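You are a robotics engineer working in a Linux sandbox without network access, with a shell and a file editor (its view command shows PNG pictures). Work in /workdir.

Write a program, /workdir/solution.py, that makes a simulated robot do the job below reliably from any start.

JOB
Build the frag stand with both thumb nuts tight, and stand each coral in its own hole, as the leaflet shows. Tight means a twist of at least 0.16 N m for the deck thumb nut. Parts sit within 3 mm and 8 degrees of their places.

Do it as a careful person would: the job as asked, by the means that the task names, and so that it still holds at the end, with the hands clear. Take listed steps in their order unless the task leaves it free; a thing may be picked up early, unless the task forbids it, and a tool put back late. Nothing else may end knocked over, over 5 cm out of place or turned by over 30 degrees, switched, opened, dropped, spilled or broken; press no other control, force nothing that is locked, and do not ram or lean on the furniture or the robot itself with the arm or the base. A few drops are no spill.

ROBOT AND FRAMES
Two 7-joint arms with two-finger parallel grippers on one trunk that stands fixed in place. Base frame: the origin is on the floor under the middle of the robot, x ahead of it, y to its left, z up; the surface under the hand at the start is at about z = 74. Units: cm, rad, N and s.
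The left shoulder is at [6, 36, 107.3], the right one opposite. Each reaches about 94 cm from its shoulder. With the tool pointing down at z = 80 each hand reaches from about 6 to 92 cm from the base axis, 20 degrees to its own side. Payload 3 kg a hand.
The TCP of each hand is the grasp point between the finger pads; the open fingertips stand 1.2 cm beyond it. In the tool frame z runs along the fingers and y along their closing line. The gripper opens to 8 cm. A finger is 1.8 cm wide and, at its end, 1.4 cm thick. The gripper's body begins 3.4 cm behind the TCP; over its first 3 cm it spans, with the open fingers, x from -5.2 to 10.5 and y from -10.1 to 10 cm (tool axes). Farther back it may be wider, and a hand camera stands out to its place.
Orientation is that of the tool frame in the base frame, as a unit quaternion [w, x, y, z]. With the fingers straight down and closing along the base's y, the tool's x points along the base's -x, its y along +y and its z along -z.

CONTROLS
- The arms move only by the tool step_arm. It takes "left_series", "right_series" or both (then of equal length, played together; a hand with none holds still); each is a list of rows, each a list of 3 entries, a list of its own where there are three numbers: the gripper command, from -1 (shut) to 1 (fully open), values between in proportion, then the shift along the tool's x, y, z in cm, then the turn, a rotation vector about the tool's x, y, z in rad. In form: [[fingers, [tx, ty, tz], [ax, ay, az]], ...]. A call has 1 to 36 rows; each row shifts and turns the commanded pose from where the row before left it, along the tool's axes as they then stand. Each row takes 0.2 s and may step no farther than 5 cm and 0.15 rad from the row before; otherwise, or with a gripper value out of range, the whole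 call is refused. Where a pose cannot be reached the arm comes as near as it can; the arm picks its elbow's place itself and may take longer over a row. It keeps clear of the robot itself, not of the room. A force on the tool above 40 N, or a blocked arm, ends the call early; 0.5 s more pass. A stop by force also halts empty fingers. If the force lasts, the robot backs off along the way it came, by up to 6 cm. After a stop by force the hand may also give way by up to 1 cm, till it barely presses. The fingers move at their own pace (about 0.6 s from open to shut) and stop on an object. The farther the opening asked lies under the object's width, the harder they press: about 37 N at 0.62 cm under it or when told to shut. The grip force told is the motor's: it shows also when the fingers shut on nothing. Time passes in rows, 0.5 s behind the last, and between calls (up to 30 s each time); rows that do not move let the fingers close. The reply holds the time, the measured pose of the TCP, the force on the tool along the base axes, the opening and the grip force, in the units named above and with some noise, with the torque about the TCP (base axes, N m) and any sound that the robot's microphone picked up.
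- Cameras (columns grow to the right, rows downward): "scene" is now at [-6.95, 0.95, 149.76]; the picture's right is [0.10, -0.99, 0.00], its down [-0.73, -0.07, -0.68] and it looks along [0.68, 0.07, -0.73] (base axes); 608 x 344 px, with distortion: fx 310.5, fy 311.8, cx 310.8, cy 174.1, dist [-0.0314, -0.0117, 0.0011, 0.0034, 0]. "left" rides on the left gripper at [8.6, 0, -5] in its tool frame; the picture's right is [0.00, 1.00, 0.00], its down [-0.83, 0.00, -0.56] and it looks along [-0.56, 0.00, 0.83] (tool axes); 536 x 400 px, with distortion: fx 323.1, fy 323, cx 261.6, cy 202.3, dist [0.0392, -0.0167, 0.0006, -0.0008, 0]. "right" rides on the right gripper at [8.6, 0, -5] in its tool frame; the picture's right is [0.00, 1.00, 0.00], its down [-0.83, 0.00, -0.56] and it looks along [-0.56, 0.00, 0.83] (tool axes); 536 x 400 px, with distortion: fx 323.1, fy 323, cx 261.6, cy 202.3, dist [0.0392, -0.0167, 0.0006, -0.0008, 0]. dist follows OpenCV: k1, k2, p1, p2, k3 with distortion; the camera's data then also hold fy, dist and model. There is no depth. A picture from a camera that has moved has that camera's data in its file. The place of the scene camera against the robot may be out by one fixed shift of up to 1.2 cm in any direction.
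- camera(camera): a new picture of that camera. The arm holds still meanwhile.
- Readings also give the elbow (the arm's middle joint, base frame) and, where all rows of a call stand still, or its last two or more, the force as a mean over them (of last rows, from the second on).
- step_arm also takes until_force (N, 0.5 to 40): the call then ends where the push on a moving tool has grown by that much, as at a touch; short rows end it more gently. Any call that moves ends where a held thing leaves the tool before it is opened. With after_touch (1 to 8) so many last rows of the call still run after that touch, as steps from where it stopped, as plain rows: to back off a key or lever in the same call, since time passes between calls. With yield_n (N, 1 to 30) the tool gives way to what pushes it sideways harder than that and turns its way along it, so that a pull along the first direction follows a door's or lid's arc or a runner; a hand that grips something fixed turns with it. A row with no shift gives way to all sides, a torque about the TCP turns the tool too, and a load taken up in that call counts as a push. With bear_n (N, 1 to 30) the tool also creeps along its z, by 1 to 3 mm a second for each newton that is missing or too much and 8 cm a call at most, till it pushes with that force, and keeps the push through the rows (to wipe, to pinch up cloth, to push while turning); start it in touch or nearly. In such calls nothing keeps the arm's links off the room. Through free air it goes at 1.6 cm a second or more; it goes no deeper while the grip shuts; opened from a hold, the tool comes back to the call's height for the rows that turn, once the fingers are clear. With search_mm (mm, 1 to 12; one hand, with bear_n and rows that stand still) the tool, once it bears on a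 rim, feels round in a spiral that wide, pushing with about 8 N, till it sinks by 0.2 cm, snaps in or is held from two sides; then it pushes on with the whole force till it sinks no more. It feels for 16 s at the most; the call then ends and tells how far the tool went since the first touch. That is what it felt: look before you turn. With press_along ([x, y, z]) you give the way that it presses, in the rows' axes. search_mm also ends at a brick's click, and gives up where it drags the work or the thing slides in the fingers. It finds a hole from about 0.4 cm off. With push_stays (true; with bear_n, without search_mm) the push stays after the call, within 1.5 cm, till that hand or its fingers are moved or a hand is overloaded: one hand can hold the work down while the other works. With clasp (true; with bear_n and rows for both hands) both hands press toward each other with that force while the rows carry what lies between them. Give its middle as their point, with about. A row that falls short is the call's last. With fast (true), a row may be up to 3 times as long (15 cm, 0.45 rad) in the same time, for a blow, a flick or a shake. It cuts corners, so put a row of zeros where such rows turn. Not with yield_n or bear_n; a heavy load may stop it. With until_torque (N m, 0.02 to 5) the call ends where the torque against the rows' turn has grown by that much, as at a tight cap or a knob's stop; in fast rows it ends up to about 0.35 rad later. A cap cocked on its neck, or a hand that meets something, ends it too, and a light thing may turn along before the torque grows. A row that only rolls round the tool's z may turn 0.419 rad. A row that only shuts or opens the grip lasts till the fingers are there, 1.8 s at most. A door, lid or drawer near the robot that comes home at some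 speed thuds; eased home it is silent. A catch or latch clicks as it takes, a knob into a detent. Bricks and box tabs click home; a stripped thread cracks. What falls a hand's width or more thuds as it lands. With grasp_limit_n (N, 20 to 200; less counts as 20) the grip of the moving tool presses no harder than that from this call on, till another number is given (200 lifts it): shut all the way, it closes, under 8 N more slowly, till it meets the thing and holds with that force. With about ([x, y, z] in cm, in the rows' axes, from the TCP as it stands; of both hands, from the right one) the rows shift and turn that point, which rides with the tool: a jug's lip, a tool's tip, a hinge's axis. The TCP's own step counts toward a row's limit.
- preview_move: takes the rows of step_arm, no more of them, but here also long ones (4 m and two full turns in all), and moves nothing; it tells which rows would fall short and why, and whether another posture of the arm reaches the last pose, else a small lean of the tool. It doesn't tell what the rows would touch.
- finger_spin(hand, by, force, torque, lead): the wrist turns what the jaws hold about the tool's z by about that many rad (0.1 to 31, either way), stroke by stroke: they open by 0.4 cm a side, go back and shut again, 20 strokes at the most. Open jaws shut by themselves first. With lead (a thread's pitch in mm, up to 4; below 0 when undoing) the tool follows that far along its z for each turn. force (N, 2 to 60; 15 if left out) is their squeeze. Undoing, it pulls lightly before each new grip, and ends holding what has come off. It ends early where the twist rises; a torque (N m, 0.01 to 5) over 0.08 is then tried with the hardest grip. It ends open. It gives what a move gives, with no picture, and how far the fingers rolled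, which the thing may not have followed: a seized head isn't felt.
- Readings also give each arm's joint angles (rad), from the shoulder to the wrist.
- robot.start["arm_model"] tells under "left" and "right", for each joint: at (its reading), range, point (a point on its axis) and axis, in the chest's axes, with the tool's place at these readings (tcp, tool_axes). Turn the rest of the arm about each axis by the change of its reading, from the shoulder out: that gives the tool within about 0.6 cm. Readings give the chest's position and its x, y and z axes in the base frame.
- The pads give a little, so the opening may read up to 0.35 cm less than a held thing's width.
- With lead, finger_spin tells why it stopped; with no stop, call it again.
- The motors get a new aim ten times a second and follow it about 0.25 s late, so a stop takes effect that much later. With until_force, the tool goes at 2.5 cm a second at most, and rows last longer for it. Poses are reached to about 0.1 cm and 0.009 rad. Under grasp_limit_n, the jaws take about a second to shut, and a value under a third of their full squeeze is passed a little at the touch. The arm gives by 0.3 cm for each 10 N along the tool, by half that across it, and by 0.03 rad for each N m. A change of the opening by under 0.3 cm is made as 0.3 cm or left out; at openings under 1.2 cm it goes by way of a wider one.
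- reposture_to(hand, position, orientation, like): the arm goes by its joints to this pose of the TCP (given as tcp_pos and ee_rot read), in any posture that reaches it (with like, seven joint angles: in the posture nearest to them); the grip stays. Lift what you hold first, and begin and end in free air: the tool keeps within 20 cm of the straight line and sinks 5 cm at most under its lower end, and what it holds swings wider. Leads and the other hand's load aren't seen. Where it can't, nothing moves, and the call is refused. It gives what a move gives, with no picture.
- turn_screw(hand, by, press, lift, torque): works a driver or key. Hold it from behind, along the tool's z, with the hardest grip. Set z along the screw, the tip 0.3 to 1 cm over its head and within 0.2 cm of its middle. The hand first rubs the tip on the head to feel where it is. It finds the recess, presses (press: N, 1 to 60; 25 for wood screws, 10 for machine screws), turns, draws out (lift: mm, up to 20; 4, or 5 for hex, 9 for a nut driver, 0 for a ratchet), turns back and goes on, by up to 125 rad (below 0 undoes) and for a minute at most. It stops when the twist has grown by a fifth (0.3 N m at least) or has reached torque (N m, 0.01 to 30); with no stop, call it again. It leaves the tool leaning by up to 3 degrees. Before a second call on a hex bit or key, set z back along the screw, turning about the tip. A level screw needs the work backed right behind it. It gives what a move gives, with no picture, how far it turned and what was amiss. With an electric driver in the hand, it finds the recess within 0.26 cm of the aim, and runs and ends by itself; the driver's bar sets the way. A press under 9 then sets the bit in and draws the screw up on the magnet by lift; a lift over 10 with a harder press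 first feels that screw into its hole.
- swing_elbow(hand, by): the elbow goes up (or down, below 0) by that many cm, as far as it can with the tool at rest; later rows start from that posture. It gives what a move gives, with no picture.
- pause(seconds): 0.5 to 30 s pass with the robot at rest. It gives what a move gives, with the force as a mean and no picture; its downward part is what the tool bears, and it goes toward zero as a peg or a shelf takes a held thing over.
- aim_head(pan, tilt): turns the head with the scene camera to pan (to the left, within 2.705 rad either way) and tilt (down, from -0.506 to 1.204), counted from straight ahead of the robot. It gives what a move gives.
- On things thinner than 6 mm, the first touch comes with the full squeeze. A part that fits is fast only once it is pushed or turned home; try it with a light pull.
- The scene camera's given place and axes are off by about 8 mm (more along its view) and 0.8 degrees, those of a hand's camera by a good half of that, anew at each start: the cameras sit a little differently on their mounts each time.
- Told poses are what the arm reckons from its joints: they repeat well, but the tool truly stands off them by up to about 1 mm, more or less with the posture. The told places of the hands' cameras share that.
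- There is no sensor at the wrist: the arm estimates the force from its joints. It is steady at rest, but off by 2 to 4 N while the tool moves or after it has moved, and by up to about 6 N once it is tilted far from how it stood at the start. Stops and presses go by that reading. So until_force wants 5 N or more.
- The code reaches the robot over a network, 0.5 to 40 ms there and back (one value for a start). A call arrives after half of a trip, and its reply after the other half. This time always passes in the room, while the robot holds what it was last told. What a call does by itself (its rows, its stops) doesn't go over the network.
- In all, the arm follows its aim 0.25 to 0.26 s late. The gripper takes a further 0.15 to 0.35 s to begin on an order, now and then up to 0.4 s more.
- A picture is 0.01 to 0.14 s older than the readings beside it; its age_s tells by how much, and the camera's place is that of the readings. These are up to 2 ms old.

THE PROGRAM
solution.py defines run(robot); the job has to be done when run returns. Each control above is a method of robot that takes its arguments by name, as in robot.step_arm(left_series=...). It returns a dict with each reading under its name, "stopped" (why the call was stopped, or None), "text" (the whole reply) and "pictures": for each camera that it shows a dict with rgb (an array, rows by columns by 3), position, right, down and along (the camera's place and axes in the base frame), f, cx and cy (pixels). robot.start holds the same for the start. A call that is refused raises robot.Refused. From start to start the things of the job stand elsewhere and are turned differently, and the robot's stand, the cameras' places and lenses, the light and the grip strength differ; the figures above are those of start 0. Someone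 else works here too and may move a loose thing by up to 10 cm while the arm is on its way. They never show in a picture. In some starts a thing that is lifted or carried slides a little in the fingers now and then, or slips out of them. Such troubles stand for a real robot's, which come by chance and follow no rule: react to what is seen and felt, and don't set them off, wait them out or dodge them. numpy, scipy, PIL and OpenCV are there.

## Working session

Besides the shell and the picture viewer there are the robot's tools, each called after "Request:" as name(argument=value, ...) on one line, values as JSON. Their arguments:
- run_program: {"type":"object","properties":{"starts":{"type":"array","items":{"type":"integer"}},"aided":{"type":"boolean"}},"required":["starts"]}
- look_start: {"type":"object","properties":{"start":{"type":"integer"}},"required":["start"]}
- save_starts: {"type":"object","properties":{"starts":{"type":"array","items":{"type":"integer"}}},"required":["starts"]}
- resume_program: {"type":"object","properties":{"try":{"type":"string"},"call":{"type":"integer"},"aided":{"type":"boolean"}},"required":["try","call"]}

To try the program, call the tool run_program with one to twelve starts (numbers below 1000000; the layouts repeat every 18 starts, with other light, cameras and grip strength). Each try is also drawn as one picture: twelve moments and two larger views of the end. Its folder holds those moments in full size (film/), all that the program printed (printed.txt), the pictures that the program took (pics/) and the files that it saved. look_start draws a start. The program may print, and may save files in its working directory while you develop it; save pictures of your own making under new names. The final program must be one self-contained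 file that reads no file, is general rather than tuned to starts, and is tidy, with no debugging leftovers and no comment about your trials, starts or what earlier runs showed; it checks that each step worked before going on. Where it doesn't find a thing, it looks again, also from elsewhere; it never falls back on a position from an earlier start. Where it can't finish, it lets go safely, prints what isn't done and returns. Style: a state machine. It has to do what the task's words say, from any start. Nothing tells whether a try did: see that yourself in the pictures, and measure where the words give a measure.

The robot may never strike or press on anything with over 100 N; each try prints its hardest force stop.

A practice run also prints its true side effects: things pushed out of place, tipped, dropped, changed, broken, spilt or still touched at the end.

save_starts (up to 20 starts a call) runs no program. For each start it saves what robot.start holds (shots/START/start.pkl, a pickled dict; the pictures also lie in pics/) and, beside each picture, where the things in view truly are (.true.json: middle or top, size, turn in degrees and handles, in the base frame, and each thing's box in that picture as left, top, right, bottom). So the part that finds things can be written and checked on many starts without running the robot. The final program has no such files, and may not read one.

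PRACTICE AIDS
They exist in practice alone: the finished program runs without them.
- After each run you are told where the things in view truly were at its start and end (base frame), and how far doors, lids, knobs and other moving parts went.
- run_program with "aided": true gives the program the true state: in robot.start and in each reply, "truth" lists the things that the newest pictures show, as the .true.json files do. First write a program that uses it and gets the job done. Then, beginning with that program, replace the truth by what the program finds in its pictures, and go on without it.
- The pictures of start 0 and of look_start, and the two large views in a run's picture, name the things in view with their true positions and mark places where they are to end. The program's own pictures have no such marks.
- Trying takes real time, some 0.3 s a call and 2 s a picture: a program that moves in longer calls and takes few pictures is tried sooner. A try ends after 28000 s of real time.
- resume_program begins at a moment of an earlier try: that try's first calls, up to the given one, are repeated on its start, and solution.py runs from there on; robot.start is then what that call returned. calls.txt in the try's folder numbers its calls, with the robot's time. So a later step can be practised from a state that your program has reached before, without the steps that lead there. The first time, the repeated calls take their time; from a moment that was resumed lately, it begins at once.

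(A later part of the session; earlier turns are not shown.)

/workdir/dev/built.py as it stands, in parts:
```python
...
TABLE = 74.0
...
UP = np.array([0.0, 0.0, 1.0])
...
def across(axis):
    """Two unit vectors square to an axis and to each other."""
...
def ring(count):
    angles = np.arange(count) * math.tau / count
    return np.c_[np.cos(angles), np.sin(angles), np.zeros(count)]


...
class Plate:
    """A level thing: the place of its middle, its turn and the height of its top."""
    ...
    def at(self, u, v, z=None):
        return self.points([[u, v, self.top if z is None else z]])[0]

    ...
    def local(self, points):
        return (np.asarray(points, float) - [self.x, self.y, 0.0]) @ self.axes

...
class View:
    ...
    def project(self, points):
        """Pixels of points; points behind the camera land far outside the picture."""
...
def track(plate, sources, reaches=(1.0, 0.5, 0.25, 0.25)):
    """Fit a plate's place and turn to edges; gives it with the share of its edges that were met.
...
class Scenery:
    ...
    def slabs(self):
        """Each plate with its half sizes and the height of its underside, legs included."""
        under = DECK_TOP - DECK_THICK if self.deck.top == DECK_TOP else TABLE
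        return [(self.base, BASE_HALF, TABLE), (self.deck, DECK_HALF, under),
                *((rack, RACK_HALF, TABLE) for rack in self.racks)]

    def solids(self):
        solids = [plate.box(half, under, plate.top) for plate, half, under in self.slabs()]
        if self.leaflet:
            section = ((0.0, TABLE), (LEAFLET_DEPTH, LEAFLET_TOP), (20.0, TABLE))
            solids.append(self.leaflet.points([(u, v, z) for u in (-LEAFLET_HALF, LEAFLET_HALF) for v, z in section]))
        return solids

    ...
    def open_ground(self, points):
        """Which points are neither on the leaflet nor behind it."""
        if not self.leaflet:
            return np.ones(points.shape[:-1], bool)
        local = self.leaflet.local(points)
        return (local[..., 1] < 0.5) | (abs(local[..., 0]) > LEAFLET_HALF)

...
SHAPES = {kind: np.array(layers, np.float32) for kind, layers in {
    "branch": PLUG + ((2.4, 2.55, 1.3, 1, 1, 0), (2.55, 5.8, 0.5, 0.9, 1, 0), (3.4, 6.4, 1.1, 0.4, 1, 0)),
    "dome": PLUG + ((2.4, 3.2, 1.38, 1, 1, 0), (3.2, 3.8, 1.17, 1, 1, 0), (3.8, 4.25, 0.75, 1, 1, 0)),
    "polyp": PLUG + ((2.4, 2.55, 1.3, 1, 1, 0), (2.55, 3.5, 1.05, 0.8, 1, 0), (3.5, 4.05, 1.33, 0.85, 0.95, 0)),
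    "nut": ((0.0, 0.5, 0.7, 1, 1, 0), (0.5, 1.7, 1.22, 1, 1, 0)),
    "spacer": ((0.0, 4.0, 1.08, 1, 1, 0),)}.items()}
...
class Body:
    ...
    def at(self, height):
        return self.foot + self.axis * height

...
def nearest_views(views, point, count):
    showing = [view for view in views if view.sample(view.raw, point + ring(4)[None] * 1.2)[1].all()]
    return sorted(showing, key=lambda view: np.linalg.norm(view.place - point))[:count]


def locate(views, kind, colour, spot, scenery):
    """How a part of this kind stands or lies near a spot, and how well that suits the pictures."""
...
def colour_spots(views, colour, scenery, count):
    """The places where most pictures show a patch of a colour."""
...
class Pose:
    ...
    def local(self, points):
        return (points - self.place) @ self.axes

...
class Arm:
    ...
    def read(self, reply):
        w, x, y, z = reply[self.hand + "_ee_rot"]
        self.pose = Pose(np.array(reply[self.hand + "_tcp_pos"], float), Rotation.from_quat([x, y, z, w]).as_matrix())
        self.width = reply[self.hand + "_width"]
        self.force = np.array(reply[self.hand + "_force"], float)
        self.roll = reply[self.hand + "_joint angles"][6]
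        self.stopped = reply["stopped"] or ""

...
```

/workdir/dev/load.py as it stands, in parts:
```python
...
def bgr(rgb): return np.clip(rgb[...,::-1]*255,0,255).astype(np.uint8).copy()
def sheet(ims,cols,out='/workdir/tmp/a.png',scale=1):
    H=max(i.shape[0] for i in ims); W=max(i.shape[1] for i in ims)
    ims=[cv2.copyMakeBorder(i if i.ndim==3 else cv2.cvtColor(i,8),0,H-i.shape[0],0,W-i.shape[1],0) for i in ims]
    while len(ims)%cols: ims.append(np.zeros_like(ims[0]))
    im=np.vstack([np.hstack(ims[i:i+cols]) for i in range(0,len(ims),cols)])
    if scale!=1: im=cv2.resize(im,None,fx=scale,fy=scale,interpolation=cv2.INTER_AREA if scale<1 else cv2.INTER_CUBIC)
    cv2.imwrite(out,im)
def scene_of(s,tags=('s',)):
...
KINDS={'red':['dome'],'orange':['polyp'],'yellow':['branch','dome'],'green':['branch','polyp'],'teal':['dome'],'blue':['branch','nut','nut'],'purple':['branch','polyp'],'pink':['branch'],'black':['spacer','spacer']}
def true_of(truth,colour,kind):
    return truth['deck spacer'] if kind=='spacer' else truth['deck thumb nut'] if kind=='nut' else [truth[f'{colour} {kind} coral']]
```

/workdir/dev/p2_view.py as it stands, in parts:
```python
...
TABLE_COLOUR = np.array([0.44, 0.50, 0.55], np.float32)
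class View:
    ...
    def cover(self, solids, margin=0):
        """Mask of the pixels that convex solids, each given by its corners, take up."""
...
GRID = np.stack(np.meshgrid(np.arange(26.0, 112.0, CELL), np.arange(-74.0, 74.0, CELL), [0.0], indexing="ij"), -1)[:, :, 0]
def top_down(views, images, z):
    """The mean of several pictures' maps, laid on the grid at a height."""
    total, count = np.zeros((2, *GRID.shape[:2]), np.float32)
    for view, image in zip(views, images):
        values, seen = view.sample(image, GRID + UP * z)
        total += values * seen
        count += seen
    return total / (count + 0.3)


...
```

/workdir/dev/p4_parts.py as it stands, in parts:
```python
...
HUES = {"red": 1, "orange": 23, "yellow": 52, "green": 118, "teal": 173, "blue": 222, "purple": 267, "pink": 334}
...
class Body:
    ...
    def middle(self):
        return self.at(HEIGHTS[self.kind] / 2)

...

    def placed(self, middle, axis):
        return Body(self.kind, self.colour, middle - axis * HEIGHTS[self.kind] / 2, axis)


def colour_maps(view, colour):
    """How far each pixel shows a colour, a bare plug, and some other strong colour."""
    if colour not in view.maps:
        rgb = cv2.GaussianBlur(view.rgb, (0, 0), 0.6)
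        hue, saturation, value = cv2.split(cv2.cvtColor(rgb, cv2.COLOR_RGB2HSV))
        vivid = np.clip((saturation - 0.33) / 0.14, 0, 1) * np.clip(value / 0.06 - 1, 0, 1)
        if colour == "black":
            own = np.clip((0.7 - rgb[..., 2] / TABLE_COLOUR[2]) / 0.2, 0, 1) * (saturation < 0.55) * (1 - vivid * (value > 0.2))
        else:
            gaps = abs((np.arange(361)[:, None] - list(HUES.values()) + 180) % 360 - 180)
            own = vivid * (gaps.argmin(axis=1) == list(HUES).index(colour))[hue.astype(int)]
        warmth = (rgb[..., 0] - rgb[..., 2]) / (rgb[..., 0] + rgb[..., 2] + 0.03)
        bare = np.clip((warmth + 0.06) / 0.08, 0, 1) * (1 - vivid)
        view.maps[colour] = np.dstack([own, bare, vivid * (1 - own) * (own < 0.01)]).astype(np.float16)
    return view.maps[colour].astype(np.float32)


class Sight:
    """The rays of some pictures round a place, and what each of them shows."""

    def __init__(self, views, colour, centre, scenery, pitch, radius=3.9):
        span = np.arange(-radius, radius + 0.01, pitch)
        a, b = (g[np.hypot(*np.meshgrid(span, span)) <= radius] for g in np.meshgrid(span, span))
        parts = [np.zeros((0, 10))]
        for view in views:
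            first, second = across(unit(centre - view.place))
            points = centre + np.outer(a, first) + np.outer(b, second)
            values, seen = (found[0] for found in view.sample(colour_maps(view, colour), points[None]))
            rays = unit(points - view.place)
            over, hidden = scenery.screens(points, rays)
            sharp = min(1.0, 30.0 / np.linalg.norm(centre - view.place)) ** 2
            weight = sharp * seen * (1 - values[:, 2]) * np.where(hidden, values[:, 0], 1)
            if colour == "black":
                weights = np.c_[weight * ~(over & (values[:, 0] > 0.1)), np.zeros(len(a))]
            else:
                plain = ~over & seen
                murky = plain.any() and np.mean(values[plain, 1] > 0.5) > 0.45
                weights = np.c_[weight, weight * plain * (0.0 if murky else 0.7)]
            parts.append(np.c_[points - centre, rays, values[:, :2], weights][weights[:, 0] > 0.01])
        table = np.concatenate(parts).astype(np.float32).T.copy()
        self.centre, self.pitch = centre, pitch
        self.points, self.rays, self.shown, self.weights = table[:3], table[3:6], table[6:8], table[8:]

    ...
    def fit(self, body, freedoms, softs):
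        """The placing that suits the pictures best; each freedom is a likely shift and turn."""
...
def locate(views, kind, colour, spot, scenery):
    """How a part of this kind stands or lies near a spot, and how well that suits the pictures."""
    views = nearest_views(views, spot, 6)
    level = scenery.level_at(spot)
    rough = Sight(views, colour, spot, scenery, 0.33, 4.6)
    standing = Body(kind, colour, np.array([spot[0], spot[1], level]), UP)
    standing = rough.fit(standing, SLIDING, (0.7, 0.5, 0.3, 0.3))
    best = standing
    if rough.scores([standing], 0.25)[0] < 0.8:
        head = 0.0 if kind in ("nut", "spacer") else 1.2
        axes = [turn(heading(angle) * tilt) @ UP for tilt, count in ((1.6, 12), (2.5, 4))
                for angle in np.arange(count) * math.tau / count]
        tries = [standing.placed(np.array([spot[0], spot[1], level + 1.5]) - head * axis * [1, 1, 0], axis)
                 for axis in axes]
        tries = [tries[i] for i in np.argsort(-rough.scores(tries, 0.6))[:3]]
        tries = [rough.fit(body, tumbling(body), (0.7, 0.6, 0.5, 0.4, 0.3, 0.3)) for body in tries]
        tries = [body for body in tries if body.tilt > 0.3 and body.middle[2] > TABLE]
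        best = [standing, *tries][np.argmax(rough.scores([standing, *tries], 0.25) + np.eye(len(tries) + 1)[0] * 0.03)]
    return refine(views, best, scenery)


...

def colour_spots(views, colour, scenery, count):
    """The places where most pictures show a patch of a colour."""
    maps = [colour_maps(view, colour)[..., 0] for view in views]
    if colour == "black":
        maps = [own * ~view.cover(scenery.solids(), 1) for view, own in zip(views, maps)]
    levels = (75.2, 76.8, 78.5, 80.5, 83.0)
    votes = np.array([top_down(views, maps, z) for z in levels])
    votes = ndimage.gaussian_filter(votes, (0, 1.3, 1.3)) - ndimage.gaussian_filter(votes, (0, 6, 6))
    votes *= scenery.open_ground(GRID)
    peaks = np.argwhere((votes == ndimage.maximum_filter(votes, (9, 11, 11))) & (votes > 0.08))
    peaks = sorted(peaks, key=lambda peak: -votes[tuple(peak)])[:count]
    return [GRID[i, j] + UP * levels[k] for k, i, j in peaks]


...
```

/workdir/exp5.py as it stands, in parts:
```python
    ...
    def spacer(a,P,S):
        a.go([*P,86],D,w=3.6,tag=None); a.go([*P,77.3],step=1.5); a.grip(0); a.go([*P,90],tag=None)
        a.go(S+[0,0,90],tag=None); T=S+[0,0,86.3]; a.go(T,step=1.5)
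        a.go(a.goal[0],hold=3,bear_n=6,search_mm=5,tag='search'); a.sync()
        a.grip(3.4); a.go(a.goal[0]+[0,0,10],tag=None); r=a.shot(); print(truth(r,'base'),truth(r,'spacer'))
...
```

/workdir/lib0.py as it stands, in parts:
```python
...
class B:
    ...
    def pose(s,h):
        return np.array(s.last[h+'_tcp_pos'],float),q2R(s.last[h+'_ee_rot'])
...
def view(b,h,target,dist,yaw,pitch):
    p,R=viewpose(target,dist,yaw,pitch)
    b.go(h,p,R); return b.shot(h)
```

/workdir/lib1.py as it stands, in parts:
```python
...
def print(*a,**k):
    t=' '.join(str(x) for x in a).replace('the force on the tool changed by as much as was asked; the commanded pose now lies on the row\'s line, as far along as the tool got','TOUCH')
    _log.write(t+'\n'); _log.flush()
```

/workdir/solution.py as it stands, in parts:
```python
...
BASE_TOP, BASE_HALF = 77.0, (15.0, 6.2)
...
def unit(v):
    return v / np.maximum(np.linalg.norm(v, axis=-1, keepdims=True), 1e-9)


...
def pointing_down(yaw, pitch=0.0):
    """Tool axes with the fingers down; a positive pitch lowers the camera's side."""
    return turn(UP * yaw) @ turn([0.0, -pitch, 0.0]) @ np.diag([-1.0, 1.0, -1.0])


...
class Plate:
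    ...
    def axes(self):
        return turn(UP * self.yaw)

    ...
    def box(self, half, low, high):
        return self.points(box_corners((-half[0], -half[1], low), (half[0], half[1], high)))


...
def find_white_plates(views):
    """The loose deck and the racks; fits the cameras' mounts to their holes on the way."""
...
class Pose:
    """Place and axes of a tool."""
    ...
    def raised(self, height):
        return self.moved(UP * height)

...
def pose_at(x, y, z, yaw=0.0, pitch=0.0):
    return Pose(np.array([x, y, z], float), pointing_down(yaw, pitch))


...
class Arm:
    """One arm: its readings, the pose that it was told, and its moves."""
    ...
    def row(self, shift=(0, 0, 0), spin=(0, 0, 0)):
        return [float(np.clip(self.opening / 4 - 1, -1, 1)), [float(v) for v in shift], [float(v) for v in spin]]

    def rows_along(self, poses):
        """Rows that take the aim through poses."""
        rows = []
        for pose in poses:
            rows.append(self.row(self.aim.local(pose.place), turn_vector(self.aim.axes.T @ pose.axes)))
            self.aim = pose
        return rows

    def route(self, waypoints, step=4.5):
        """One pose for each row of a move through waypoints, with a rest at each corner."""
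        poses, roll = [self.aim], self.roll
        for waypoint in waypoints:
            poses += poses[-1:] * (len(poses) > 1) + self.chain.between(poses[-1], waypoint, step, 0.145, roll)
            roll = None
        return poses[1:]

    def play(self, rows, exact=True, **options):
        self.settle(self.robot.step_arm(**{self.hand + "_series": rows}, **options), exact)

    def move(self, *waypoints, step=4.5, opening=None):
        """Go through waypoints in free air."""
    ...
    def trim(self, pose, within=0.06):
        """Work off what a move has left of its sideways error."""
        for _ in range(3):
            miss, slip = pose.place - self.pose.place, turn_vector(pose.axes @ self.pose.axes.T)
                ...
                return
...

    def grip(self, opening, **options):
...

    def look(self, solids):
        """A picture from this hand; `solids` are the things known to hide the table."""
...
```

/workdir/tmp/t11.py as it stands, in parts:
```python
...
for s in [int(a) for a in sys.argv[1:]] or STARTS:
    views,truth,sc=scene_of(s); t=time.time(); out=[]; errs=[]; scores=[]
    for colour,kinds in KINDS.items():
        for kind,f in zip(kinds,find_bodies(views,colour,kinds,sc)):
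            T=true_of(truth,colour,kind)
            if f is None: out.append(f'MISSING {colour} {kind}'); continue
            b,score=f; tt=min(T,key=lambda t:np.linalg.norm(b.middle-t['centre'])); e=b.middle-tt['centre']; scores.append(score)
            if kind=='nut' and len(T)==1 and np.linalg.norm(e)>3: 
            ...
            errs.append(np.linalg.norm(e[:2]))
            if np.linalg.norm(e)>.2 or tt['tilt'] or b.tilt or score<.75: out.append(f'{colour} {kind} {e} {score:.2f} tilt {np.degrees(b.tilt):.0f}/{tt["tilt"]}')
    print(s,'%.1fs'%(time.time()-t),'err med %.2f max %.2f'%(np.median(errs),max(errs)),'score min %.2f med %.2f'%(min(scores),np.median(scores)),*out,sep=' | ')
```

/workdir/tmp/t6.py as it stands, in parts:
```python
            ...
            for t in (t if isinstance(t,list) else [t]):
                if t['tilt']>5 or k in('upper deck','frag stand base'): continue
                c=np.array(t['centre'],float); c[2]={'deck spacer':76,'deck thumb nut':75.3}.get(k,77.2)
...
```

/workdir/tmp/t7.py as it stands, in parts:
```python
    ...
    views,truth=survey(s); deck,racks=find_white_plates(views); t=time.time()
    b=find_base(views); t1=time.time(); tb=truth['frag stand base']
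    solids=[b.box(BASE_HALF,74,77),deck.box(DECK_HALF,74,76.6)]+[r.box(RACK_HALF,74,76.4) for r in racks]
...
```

```bash
cd /workdir && cat >> dev/load.py <<'E'
def outline(v,b,im,k=1,off=(0,0),col=(0,0,255)):
    a1,a2=across(b.axis); R=ring(28)
    for z0,z1,r,*_ in SHAPES[b.kind]:
        P=np.concatenate([b.at(z)+r*(R[:,:1]*a1+R[:,1:2]*a2) for z in (z0,z1)])
        q=((v.project(P)-off+.5)*k-.5)
        cv2.polylines(im,[cv2.convexHull(np.round(q).astype(np.int32))],True,col,1)
def crop(v,p,bodies=(),cm=4.5,size=200):
    r=int(cm*323/np.linalg.norm(v.place-p)); c=v.project(p).round().astype(int)
    im=cv2.copyMakeBorder(bgr(v.rgb),900,900,900,900,0)[c[1]+900-r:c[1]+900+r,c[0]+900-r:c[0]+900+r]
    if im.size==0: return np.zeros((size,size,3),np.uint8)
    im=cv2.resize(im,(size,size),interpolation=cv2.INTER_CUBIC)
    for b in bodies: outline(v,b,im,size/(2*r),c-r)
    return im
E
cat > tmp/t12.py <<'E'
import sys; sys.path.insert(0,'/workdir/dev')
from load import *
ims=[]
for s,colour in ((63,'black'),(49,'black'),(51,'black'),(53,'black'),(53,'yellow')):
    views,truth,sc=scene_of(s); kinds=KINDS[colour]
    print(s,[t['centre'] for k in set(kinds) for t in true_of(truth,colour,k)])
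    for sp in colour_spots(views,colour,sc,4):
        for k in set(kinds):
            b,score=locate(views,k,colour,sp,sc); print('   ',sp,k,b.middle,'%.2f tilt %.2f'%(score,b.tilt),len(nearest_views(views,sp,9)))
        V=nearest_views(views,sp,2); ims+=[crop(v,sp,[b]) for v in V]+[np.zeros((200,200,3),np.uint8)]*(2-len(V))
    while len(ims)%8: ims.append(np.zeros((200,200,3),np.uint8))
sheet(ims,8)
E
python3 tmp/t12.py
```

```text
63 [[78.4, 6.2, 76.0], [44.5, 7.2, 76.0]]
    [56.4 50.8 75.2] spacer [56.74 51.28 76.  ] 0.81 tilt 0.00 4
    [48.4 45.2 75.2] spacer [48.54 45.6  76.  ] 0.79 tilt 0.00 3
    [78.4  6.  76.8] spacer [78.4   6.11 76.  ] 0.96 tilt 0.00 6
    [47.6 37.2 75.2] spacer [48.44 38.03 75.5 ] 0.82 tilt 2.56 4
49 [[71.2, 18.1, 76.0], [45.0, -0.4, 76.0]]
    [71.2 18.  75.2] spacer [71.21 18.14 76.  ] 0.97 tilt 0.00 4
    [73.6 -1.2 76.8] spacer [77.01  0.49 76.  ] 0.70 tilt 0.00 1
    [ 88.  -58.   78.5] spacer [ 85.04 -56.87  79.39] 0.81 tilt 2.13 1
    [71.2 -2.  78.5] spacer [77.93  0.97 73.82] 0.70 tilt 0.97 1
51 [[47.7, -6.7, 76.0], [54.4, -46.6, 76.0]]
    [ 54.4 -46.4  76.8] spacer [ 54.38 -46.66  76.  ] 0.96 tilt 0.00 2
    [79.2  5.6 75.2] spacer [80.41  4.85 74.55] 0.77 tilt 2.39 2
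    [42.   3.6 83. ] spacer [41.02  8.87 87.27] 0.80 tilt 2.51 1
    [ 42.8 -62.4  83. ] spacer [ 42.8 -62.4  76. ] 0.00 tilt 0.00 0
53 [[48.0, 33.0, 76.0], [45.6, -9.2, 76.0]]
    [48.  33.2 76.8] spacer [47.97 33.03 76.  ] 0.98 tilt 0.00 4
    [80.8 -6.8 75.2] spacer [82.27 -6.26 76.  ] 0.68 tilt 0.00 2
    [45.6 -9.6 78.5] spacer [ 44.53 -10.94  82.32] 0.72 tilt 2.92 1
    [72.   0.8 75.2] spacer [72.71  0.87 76.  ] 0.71 tilt 0.00 2
53 [[81.8, -6.3, 77.3], [58.4, -32.7, 75.5]]
    [81.6 -6.4 76.8] branch [81.98 -6.29 77.3 ] 0.86 tilt 0.00 2
    [81.6 -6.4 76.8] dome [82.1  -6.19 76.2 ] 0.75 tilt 0.00 2
    [ 89.6 -15.2  76.8] branch [ 94.63 -14.5   75.88] 0.45 tilt 2.67 1
    [ 89.6 -15.2  76.8] dome [ 96.95 -15.11  74.66] 0.47 tilt 2.79 1
    [87.2 -5.2 76.8] branch [81.75 -6.41 78.96] 0.77 tilt 1.87 1
    [87.2 -5.2 76.8] dome [81.6  -5.52 78.73] 0.63 tilt 1.31 1
    [ 86.8 -15.2  78.5] branch [ 88.35 -14.94  77.3 ] 0.32 tilt 0.00 1
    [ 86.8 -15.2  78.5] dome [ 88.82 -14.91  76.2 ] 0.39 tilt 0.00 1
```

View /workdir/tmp/a.png

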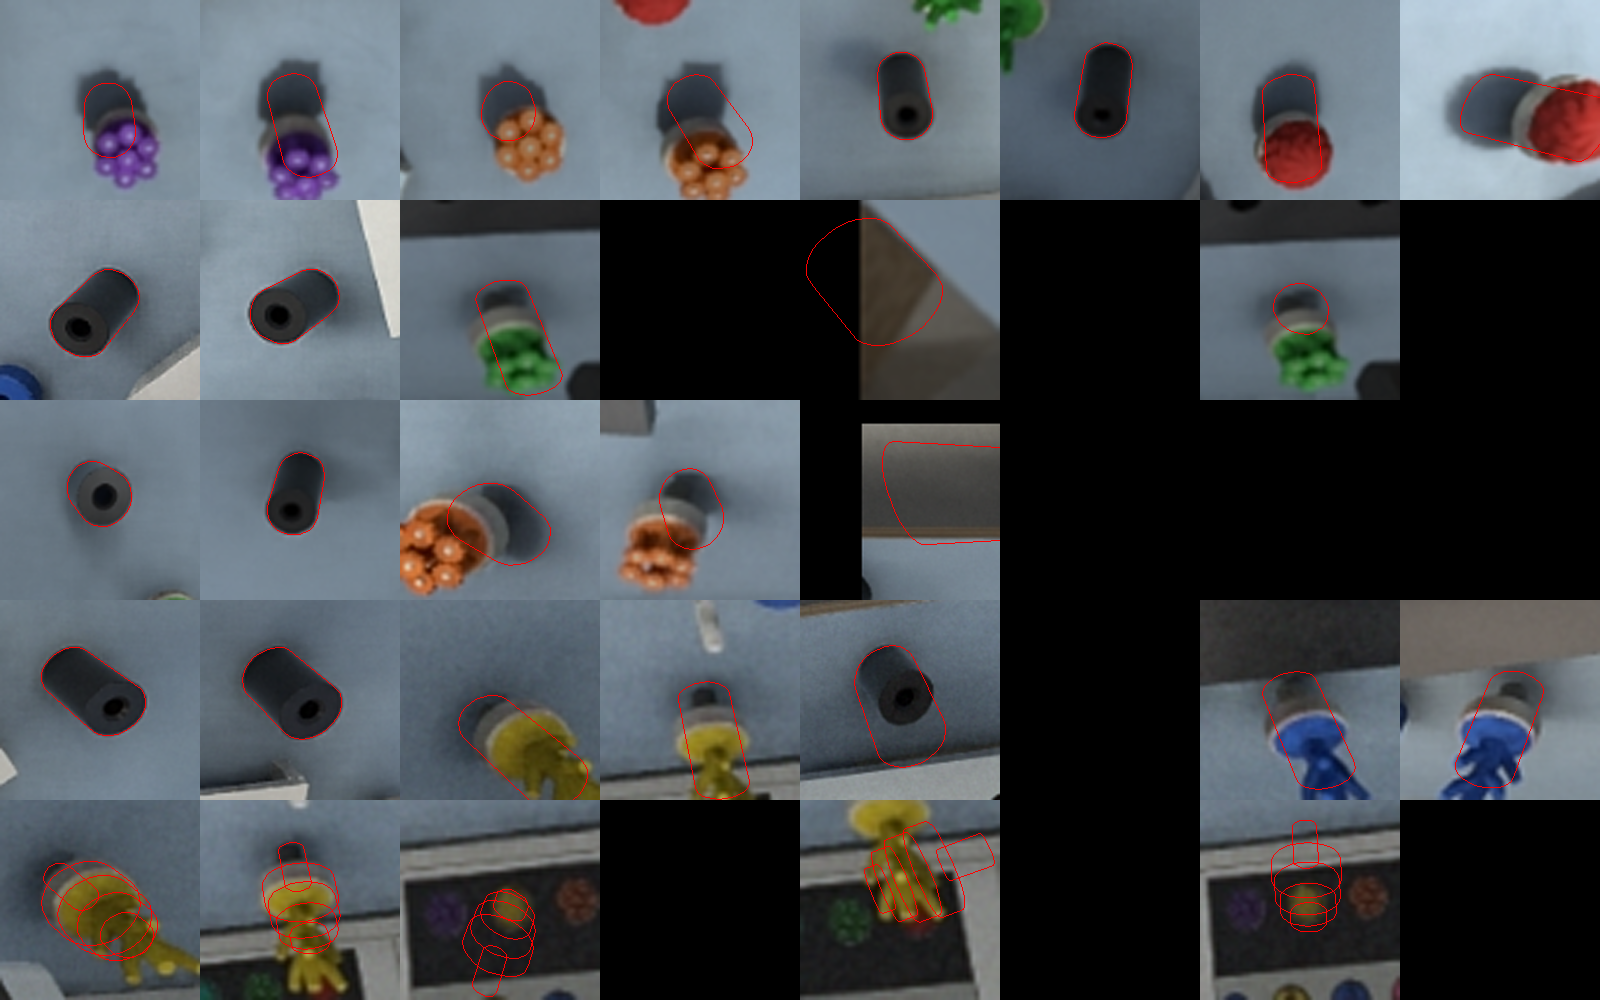

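```bash
cd /workdir && python3 - <<'E'
p='/workdir/dev/p4_parts.py'; s=open(p).read()
a=s.index('def colour_maps'); b=s.index('class Sight')
s=s[:a]+'''def colour_maps(view, colour):
    """How far each pixel shows a colour, shows a bare plug, and leaves the matter open."""
    if colour not in view.maps:
        rgb = cv2.GaussianBlur(view.rgb, (0, 0), 0.6)
        hue, saturation, value = cv2.split(cv2.cvtColor(rgb, cv2.COLOR_RGB2HSV))
        vivid = np.clip((saturation - 0.33) / 0.14, 0, 1) * np.clip(value / 0.06 - 1, 0, 1)
        warmth = (rgb[..., 0] - rgb[..., 2]) / (rgb[..., 0] + rgb[..., 2] + 0.03)
        bare = np.clip((warmth + 0.06) / 0.08, 0, 1) * (1 - vivid)
        if colour == "black":
            dark = np.clip((0.7 - rgb[..., 2] / TABLE_COLOUR[2]) / 0.2, 0, 1) * (1 - vivid * (value > 0.2))
            size = int(4.2 * view.lens[0, 0] / max(view.place[2] - TABLE - 3, 12.0)) | 1
            wide = cv2.morphologyEx((dark > 0.1).astype(np.uint8), cv2.MORPH_OPEN, np.ones((size, size), np.uint8))
            open_ = cv2.dilate(wide, np.ones((5, 5), np.uint8))
            own = dark * (1 - open_)
        else:
            gaps = abs((np.arange(361)[:, None] - list(HUES.values()) + 180) % 360 - 180)
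            own = vivid * (gaps.argmin(axis=1) == list(HUES).index(colour))[hue.astype(int)]
            open_ = vivid * (own == 0)
        view.maps[colour] = np.round(np.dstack([own, bare, open_]) * 255).astype(np.uint8)
    return view.maps[colour] * np.float32(1 / 255)


'''+s[b:]
s=s.replace('''    def placed(self, middle, axis):''','''    def rims(self, count=12):
        """Points round the edges of all its cylinders."""
        spokes = ring(count)[:, :2] @ np.array(across(self.axis))
        return np.concatenate([self.at(z) + spokes * radius for *ends, radius in SHAPES[self.kind][:, :3] for z in ends])

    def placed(self, middle, axis):''')
s=s.replace('''        tries = [body for body in tries if body.tilt > 0.3 and body.middle[2] > TABLE]
''','''        tries = [body for body in tries if body.tilt > 0.3 and -0.8 < body.rims()[:, 2].min() - level < 1.0]
''')
a=s.index('def colour_spots')
s=s[:a]+'''def colour_spots(views, colour, scenery):
    """The places where most pictures show a patch of a colour, the clearest first."""
    hiding = scenery.solids() if colour == "black" else scenery.solids()[len(scenery.slabs()):]
    maps = [colour_maps(view, colour)[..., 0] * ~view.cover(hiding, 1) for view in views]
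    levels = (75.2, 76.8, 78.5, 80.5, 83.0)
    votes = np.array([top_down(views, maps, z) for z in levels])
    votes = ndimage.gaussian_filter(votes, (0, 1.3, 1.3)) - ndimage.gaussian_filter(votes, (0, 6, 6))
    votes *= scenery.open_ground(GRID)
    peaks = np.argwhere((votes == ndimage.maximum_filter(votes, (9, 11, 11))) & (votes > 0.05))
    return [GRID[i, j] + UP * levels[k] for k, i, j in sorted(peaks, key=lambda peak: -votes[tuple(peak)])]


def find_bodies(views, colour, kinds, scenery, others=()):
    """For each wanted kind of one colour its body and score, or None; `others` are known already."""
    def apart(place, bodies):
        return all(np.linalg.norm(place - body.middle) > 2.3 for body in bodies)

    fits, best, total = {kind: [None] for kind in kinds}, [None] * len(kinds), 0.0
    spots = [spot for spot in colour_spots(views, colour, scenery) if apart(spot, others)]
    for spot in spots[:len(kinds) + 6]:
        for kind in fits:
            body, score = locate(views, kind, colour, spot, scenery)
            if apart(body.middle, others):
                fits[kind].append((body, score))
        for choice in itertools.product(*(fits[kind] for kind in kinds)):
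            chosen = [fit for fit in choice if fit]
            worth = sum(score - 0.5 for _, score in chosen)
            if worth > total and all(apart(a.middle, [b]) for (a, _), (b, _) in itertools.combinations(chosen, 2)):
                best, total = choice, worth
        if all(fit and fit[1] > 0.85 for fit in best):
            break
    return best


'''
open(p,'w').write(s)
p='/workdir/dev/p2_view.py'; s=open(p).read()
s=s.replace("(count + 0.3)","(count + 0.7)")
open(p,'w').write(s)
p='/workdir/tmp/t11.py'; s=open(p).read()
s=s.replace("scores=[]\n","scores=[]; known=[]\n").replace("find_bodies(views,colour,kinds,sc)","find_bodies(views,colour,kinds,sc,known if colour=='black' else ())").replace("b,score=f;","b,score=f; known=known+[b];").replace("np.linalg.norm(e)>.2 or","np.linalg.norm(e)>.3 or")
open(p,'w').write(s)
E
cat > tmp/par.sh <<'E'
#!/bin/bash
export OMP_NUM_THREADS=1 OPENBLAS_NUM_THREADS=1
python3 $1 54 55 56 57 58 59 60 61 > tmp/o1 2>&1 &
sleep 1.5; python3 $1 62 63 64 65 48 49 50 51 53 > tmp/o2 2>&1; wait; cat tmp/o1 tmp/o2
E
chmod +x tmp/par.sh; tmp/par.sh tmp/t11.py
```

```text
54 | 3.9s | err med 0.09 max 0.18 | score min 0.87 med 0.92
55 | 3.5s | err med 0.06 max 0.16 | score min 0.88 med 0.92
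56 | 4.0s | err med 0.12 max 0.21 | score min 0.70 med 0.91 | purple polyp [ 0.09 -0.07  0.  ] 0.70 tilt 0/0
57 | 3.8s | err med 0.07 max 0.10 | score min 0.64 med 0.92 | orange polyp [-0.03 -0.06  0.  ] 0.64 tilt 0/0
58 | 3.7s | err med 0.06 max 0.19 | score min 0.87 med 0.92
59 | 3.7s | err med 0.09 max 0.18 | score min 0.88 med 0.91
60 | 3.5s | err med 0.09 max 0.28 | score min 0.85 med 0.91
61 | 3.4s | err med 0.07 max 0.15 | score min 0.89 med 0.92
62 | 3.8s | err med 0.09 max 0.19 | score min 0.76 med 0.91 | red dome [ 0.   -0.19  0.05] 0.95 tilt 108/109
63 | 3.8s | err med 0.07 max 0.12 | score min 0.69 med 0.90 | nut2 [79.53 -3.94 74.85] 0.78 tilt 0.00 | blue nut [ 0.01 -0.12  0.05] 0.69 tilt 0/0 | purple branch [-0.05 -0.03  0.  ] 0.73 tilt 0/0
64 | 3.3s | err med 0.06 max 0.16 | score min 0.88 med 0.92 | purple polyp [-0.    0.02  0.12] 0.92 tilt 77/68
65 | 3.5s | err med 0.15 max 0.24 | score min 0.77 med 0.90
48 | 2.5s | err med 0.10 max 0.25 | score min 0.79 med 0.92 | purple branch [ 0.12 -0.04 -0.04] 0.91 tilt 94/91 | purple polyp [ 0.04 -0.08 -0.06] 0.97 tilt 155/151
49 | 2.3s | err med 0.09 max 11.90 | score min 0.82 med 0.93 | green polyp [0.33 0.17 0.  ] 0.87 tilt 0/0 | black spacer [-3.73 11.3  -0.53] 0.82 tilt 102/0
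50 | 2.5s | err med 0.07 max 0.24 | score min 0.82 med 0.92 | MISSING pink branch
51 | 2.2s | err med 0.09 max 0.14 | score min 0.85 med 0.90 | yellow dome [ 0.03 -0.07  0.16] 0.85 tilt 125/116 | blue branch [-0.08  0.07  0.06] 0.91 tilt 99/99
53 | 2.4s | err med 0.05 max 0.19 | score min 0.75 med 0.91 | orange polyp [0.01 0.04 0.03] 0.91 tilt 97/96 | yellow dome [ 0.02 -0.05 -0.  ] 0.93 tilt 112/109 | black spacer [ 0.19 -0.04  0.  ] 0.75 tilt 0/0
```

```bash
cd /workdir && python3 - <<'E'
p='/workdir/dev/p4_parts.py'; s=open(p).read()
a=s.index('def colour_maps'); b=s.index('class Sight')
s=s[:a]+'''def wide_areas(view, mask):
    """The parts of a mask that are too wide to belong to a coral or a spacer."""
    size = int(4.2 * view.lens[0, 0] / max(view.place[2] - TABLE - 3, 12.0)) | 1
    wide = cv2.morphologyEx(mask.astype(np.uint8), cv2.MORPH_OPEN, np.ones((size, size), np.uint8))
    return cv2.dilate(wide, np.ones((7, 7), np.uint8))


def colour_maps(view, colour):
    """How far each pixel shows a colour and a bare plug, and how much it tells about either."""
    if colour not in view.maps:
        rgb = cv2.GaussianBlur(view.rgb, (0, 0), 0.6)
        hue, saturation, value = cv2.split(cv2.cvtColor(rgb, cv2.COLOR_RGB2HSV))
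        vivid = np.clip((saturation - 0.33) / 0.14, 0, 1) * np.clip(value / 0.06 - 1, 0, 1)
        if colour == "black":
            dark = np.clip((0.7 - rgb[..., 2] / TABLE_COLOUR[2]) / 0.2, 0, 1) * (1 - vivid * (value > 0.2))
            tells = 1 - wide_areas(view, dark > 0.1)
            maps = [dark * tells, 0 * dark, tells, 0 * dark]
        else:
            gaps = abs((np.arange(361)[:, None] - list(HUES.values()) + 180) % 360 - 180)
            own = vivid * (gaps.argmin(axis=1) == list(HUES).index(colour))[hue.astype(int)]
            warmth = (rgb[..., 0] - rgb[..., 2]) / (rgb[..., 0] + rgb[..., 2] + 0.03)
            bare = np.clip((warmth + 0.06) / 0.08, 0, 1) * (1 - vivid)
            tells = 1 - vivid * (own == 0)
            maps = [own, bare, tells, tells * (1 - wide_areas(view, (warmth > -0.06) | (view.raw[..., 2] > 250)))]
        view.maps[colour] = np.round(np.dstack(maps) * 255).astype(np.uint8)
    return view.maps[colour] * np.float32(1 / 255)


'''+s[b:]
a=s.index('            weight = sharp * seen'); b=s.index('            parts.append(np.c_[points')
s=s[:a]+'''            weights = values[:, 2:] * (sharp * seen * np.where(hidden, values[:, 0], 1))[:, None]
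            weights[:, 1] *= 0.7 * ~over
            if colour == "black":
                weights[:, 0] *= ~over | (values[:, 0] < 0.1)
'''+s[b:]
s=s.replace("-0.8 < body.rims()[:, 2].min() - level < 1.0","-1.3 < body.rims()[:, 2].min() - level < 1.0")
open(p,'w').write(s)
E
tmp/par.sh tmp/t11.py
cat > tmp/t12.py <<'E'
import sys; sys.path.insert(0,'/workdir/dev')
from load import *
ims=[]
for s,colour in ((49,'black'),(56,'purple'),(57,'orange'),(63,'blue'),(63,'purple'),(62,'green'),(65,'blue'),(65,'teal')):
    views,truth,sc=scene_of(s); kinds=KINDS[colour]
    b,score=min(find_bodies(views,colour,kinds,sc),key=lambda f:f[1]); print(s,colour,b.middle,score)
    V=nearest_views(views,b.middle,4); ims+=[crop(v,b.middle,[b]) for v in V]+[np.zeros((200,200,3),np.uint8)]*(4-len(V))
sheet(ims,8)
E
python3 tmp/t12.py
```

```text
54 | 4.2s | err med 0.09 max 0.18 | score min 0.87 med 0.92
55 | 3.8s | err med 0.06 max 0.16 | score min 0.88 med 0.92
56 | 3.8s | err med 0.13 max 0.20 | score min 0.86 med 0.93
57 | 3.8s | err med 0.07 max 0.10 | score min 0.77 med 0.92
58 | 3.7s | err med 0.06 max 0.19 | score min 0.87 med 0.92
59 | 3.8s | err med 0.09 max 0.18 | score min 0.88 med 0.91
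60 | 3.8s | err med 0.09 max 0.29 | score min 0.85 med 0.91
61 | 3.7s | err med 0.07 max 0.15 | score min 0.89 med 0.92
62 | 4.1s | err med 0.09 max 0.20 | score min 0.89 med 0.92 | red dome [-0.   -0.2   0.06] 0.95 tilt 108/109
63 | 4.2s | err med 0.07 max 0.13 | score min 0.78 med 0.91 | nut2 [79.53 -3.94 74.85] 0.78 tilt 0.00
64 | 3.4s | err med 0.06 max 0.16 | score min 0.88 med 0.92 | purple polyp [ 0.   -0.01  0.12] 0.92 tilt 75/68
65 | 3.6s | err med 0.15 max 0.24 | score min 0.85 med 0.92
48 | 2.4s | err med 0.10 max 0.25 | score min 0.82 med 0.92 | purple branch [ 0.12 -0.04 -0.04] 0.91 tilt 94/91 | purple polyp [ 0.04 -0.08 -0.06] 0.97 tilt 155/151
49 | 2.4s | err med 0.09 max 11.29 | score min 0.85 med 0.93 | green polyp [0.33 0.17 0.  ] 0.87 tilt 0/0 | black spacer [-3.59 10.71 -1.18] 0.85 tilt 83/0
50 | 2.4s | err med 0.08 max 0.24 | score min 0.85 med 0.93 | pink branch [-0.08 -0.1  -0.09] 0.85 tilt 114/107
51 | 2.5s | err med 0.09 max 0.14 | score min 0.85 med 0.90 | yellow dome [ 0.03 -0.07  0.16] 0.85 tilt 125/116 | blue branch [-0.07  0.08  0.06] 0.91 tilt 98/99
53 | 2.6s | err med 0.05 max 70.09 | score min 0.82 med 0.91 | orange polyp [0.01 0.04 0.03] 0.91 tilt 97/96 | yellow dome [ 0.02 -0.05 -0.  ] 0.93 tilt 112/109 | black spacer [ 27.72 -64.37  -0.07] 0.84 tilt 131/0
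49 black [41.41 10.31 74.82] 0.850348
56 purple [80.76 -7.63 77.3 ] 0.8868387
57 orange [43.58 17.94 76.1 ] 0.9426318
63 blue [79.53 -3.94 74.85] 0.78341246
63 purple [57.4  52.44 76.1 ] 0.9025328
62 green [ 53.19 -31.05  77.3 ] 0.9144603
65 blue [ 73.64 -40.37  77.3 ] 0.88423926
65 teal [ 69.98 -14.63  76.2 ] 0.9414189
```

View /workdir/tmp/a.png

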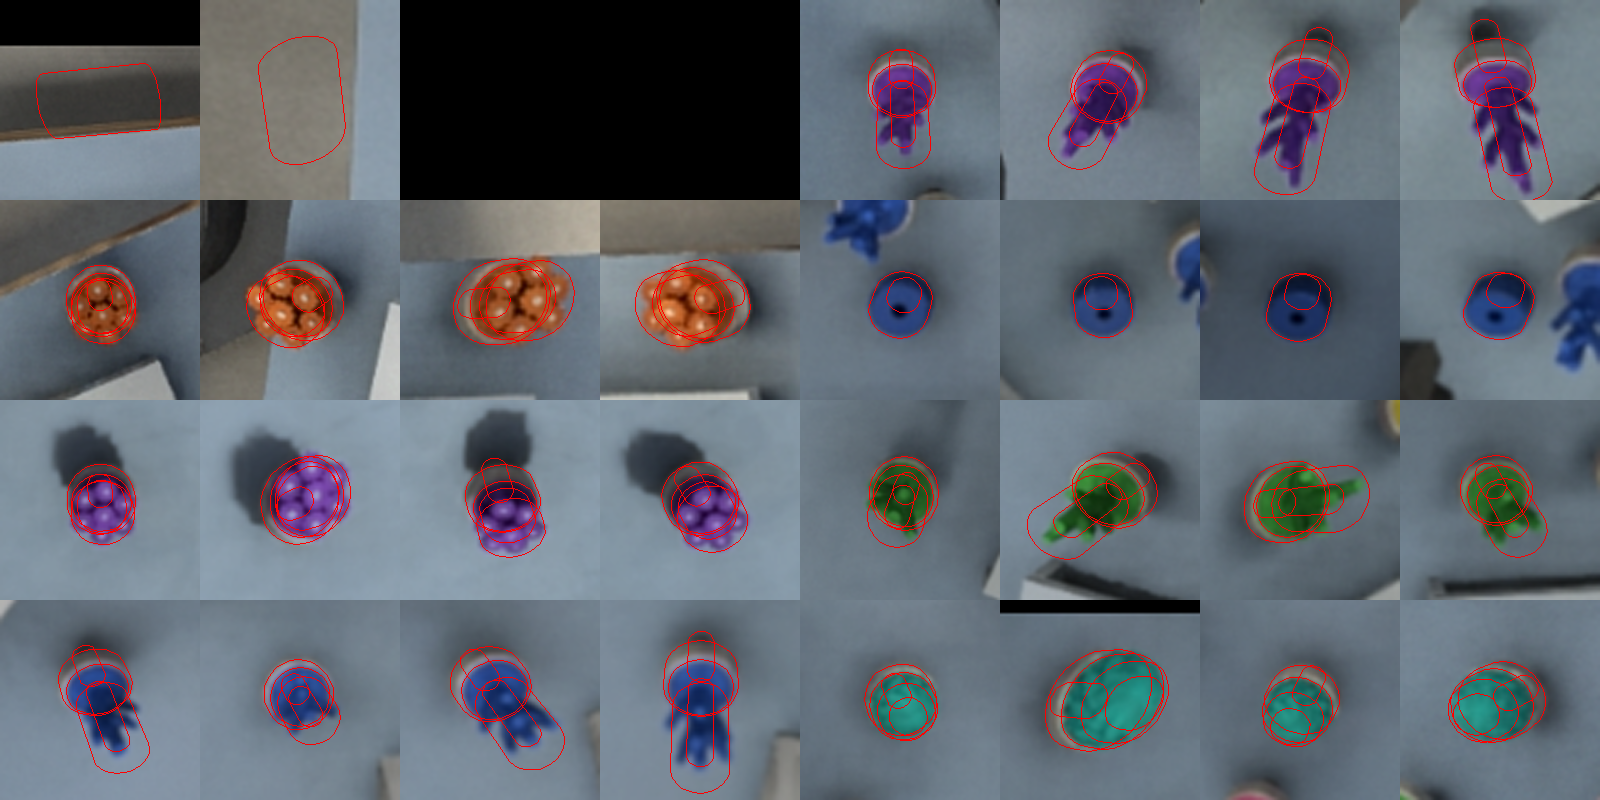

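```bash
cd /workdir && python3 - <<'E'
p='/workdir/dev/p4_parts.py'; s=open(p).read()
s=s.replace("worth = sum(score - 0.5 for _, score in chosen)","worth = sum(score - 0.5 - 0.12 * (body.tilt > 0) for body, score in chosen)")
s=s.replace("if all(fit and fit[1] > 0.85 for fit in best):","if total > 0.35 * len(kinds):")
open(p,'w').write(s)
E
cat > tmp/t13.py <<'E'
import sys,json; sys.path.insert(0,'/workdir/dev')
from load import *
import collections
for s in range(18):
    T={}
    for f in glob.glob(f'shots/{s}/**/*.true.json',recursive=True)+glob.glob(f'shots/{s+18}/**/*.true.json',recursive=True):
        d=json.load(open(f)); d=d if isinstance(d,list) else d.get('things',d)
        for t in d: T[(t['name'],round(t['centre'][0]),round(t['centre'][1]))]=t
    b=[t for k,t in T.items() if k[0]=='frag stand base'][0]; d=[t for k,t in T.items() if k[0]=='upper deck'][0]
    B=Plate(*b['centre'][:2],np.radians(b['yaw']),77); D=Plate(*d['centre'][:2],np.radians(d['yaw']),76.6)
    gaps=[min(abs(B.local(D.at(u,v))[1])-6.2 for v in(-2.5,2.5)) for u in (-4.6,0,4.6)]
    near=[(k[0][:9],np.round(D.local(t['centre'])[:2],1).tolist()) for k,t in T.items() if max(t['size'])<8 and abs(D.local(t['centre'])[0])<8 and abs(D.local(t['centre'])[1])<12]
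    small=[t for t in T.values() if max(t['size'])<8]
    dm=sorted(np.linalg.norm(np.subtract(a['centre'],c['centre'])[:2]) for a,c in itertools.combinations(small,2))
    print(s,np.array(gaps),near,np.array(dm[:3]))
E
python3 tmp/t13.py
```

```text
0 [ 7.4   9.05 10.7 ] [('deck spac', [2.8, -5.2])] [5.52 5.6  6.04]
1 [5.12 5.6  6.08] [] [5.76 6.17 6.2 ]
2 [6.21 6.29 6.37] [('deck spac', [-4.8, 5.9]), ('purple po', [-3.7, -5.7])] [7.96 7.97 8.34]
3 [1.64 1.64 1.64] [('deck spac', [2.4, -6.0])] [6.53 6.53 8.34]
4 [8.88 9.04 9.2 ] [] [4.82 8.72 8.91]
5 [4.24 4.08 3.92] [] [6.17 6.19 7.53]
6 [9.01 8.69 8.37] [('deck spac', [-1.6, 7.7])] [6.85 7.83 8.62]
7 [6.67 6.83 6.99] [] [7.14 7.38 8.86]
8 [3.4  3.16 2.92] [] [5.95 6.33 6.75]
9 [3.33 3.25 3.17] [('deck spac', [2.8, -5.4])] [5.48 8.32 8.6 ]
10 [3.52 3.44 3.36] [('deck spac', [-5.1, -7.0])] [5.9  6.91 7.72]
11 [5.14 4.9  4.66] [] [6.86 6.86 7.42]
12 [6.96 6.16 5.36] [] [6.32 6.59 7.14]
13 [3.52 3.28 3.04] [('deck spac', [0.0, -6.3])] [0.1  6.48 6.84]
14 [2.96 3.44 3.92] [] [5.75 5.85 6.36]
15 [2.94 2.62 2.3 ] [('deck spac', [-2.5, -7.0])] [5.99 6.59 6.84]
16 [6.59 6.19 5.79] [] [5.94 8.12 9.7 ]
17 [2.6  2.76 2.92] [] [6.09 6.75 7.71]
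```

```bash
cd /workdir && cat > tmp/probe_run.py <<'E'
def run(robot):
    T={t['name']:t for t in robot.start['truth']}
    tb=T['frag stand base']; base=Plate(*tb['centre'][:2],math.radians(tb['yaw']),77.0)
    arm=Arm(robot,'right'); left=Arm(robot,'left')
    def hand(yaw,p): return Pose(np.array(p,float),pointing_down(yaw))
    views=[]
    for p in [(56,-22,102,1.2,-.1),(60,-5,100,0,-.3),(66,-20,102,.8,-.2),(56,-30,103,-1.1,-.1),(45,-15,100,.4,-.2)]:
        arm.move(pose_at(*p)); views.append(arm.look([]))
    deck,racks=find_white_plates(views); print(arm.mount)
    base,sh=track(base,[(v,base_marks,v.free) for v in views]); print(base,sh)
    def relook():
        nonlocal base
        arm.move(Pose(arm.aim.place*[1,1,0]+UP*88,arm.aim.axes),hand(base.yaw+math.pi/2,base.at(0,0,93)))
        v=arm.look([base.box(BASE_HALF,74,77)]); base,sh=track(base,[(v,base_marks,v.free)],(2.,1.,.5,.25,.25)); return sh
    relook()
    if robot.start['right_tcp_pos'][2]>0:
      arm.grip(0.0)
      for k,fz in enumerate((1.0,1.0,0.6,0.2,-0.3,-0.8,-1.2,-1.55)):
        sg=-1 if k%2==0 else 1
        z=77+fz; yaw=base.yaw
        arm.move(hand(yaw,base.at(0,sg*9.3,88)),hand(yaw,base.at(0,sg*9.3,z)))
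        arm.trim(hand(yaw,base.at(0,sg*9.3,z)))
        arm.move(hand(yaw,base.at(0,sg*6.8,z)),step=.25); arm.play([arm.row()]*2)
        p=arm.pose.place.copy(); w=arm.width; old=base
        arm.move(hand(yaw,base.at(0,sg*8,z)),step=.5)
        sh=relook()
        print('finger z %.2f'%(p[2]-77),'thick %.2f'%(abs(base.local(p)[1])-6.2-w/2),'moved',np.round(old.local(base.at(0,0))[:2],2),'share %.2f'%sh,'w',w)
    stud=base.at(13.5,3.5,82.7)
    P=[(0,0,8),(0,7,0),(1.5,7,0),(2.2,7,0),(2.8,7,0),(3.4,7,0),(0,9.6,0),(0,10.4,0),(-2.0,0,0),(-3.0,0,0),(-4.2,0,0),(-5.2,0,0),(-4.2,2.5,0),(2.0,0,0),(3.2,0,0),(4.5,0,0),(6,0,0),(7.5,0,0),(9,0,0),(10.5,0,0),(11.3,0,0),(9,2.2,0),(9,3,0),(5,1.6,0)]
    out=base.at(13.5,9)-base.at(13.5,3.5); out=unit(unit(out)+.5*base.axes[:,0])
    for x,y,op in P:
        d=pointing_down(0)@[x,y,0]
        yaw=math.atan2(-out[1],-out[0])-math.atan2(d[1],d[0]) if (x or y) else base.yaw
        R=pointing_down(yaw); tcp=stud-R@[x,y,0]
        zmin=78.4 if math.hypot(x,y)<5.5 else 76.2
        arm.move(Pose(arm.aim.place*[1,1,0]+UP*86,arm.aim.axes),hand(yaw,[*tcp[:2],86]),hand(yaw,[*tcp[:2],80.2]),opening=op)
        arm.trim(hand(yaw,[*tcp[:2],80.2]))
        arm.play(arm.rows_along(arm.route([hand(yaw,[*tcp[:2],zmin])],.15)),until_force=6)
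        print((x,y),np.round(arm.pose.local(stud),2),arm.stopped[:30],np.round(arm.force,1))
    arm.move(arm.aim.raised(12)); b0=base; relook(); print(b0,base)
E
cat dev/p1*.py dev/p2*.py dev/p3*.py dev/p4*.py dev/p5*.py tmp/probe_run.py > solution.py; python3 -c "import solution"
```

```text
(no output)
```

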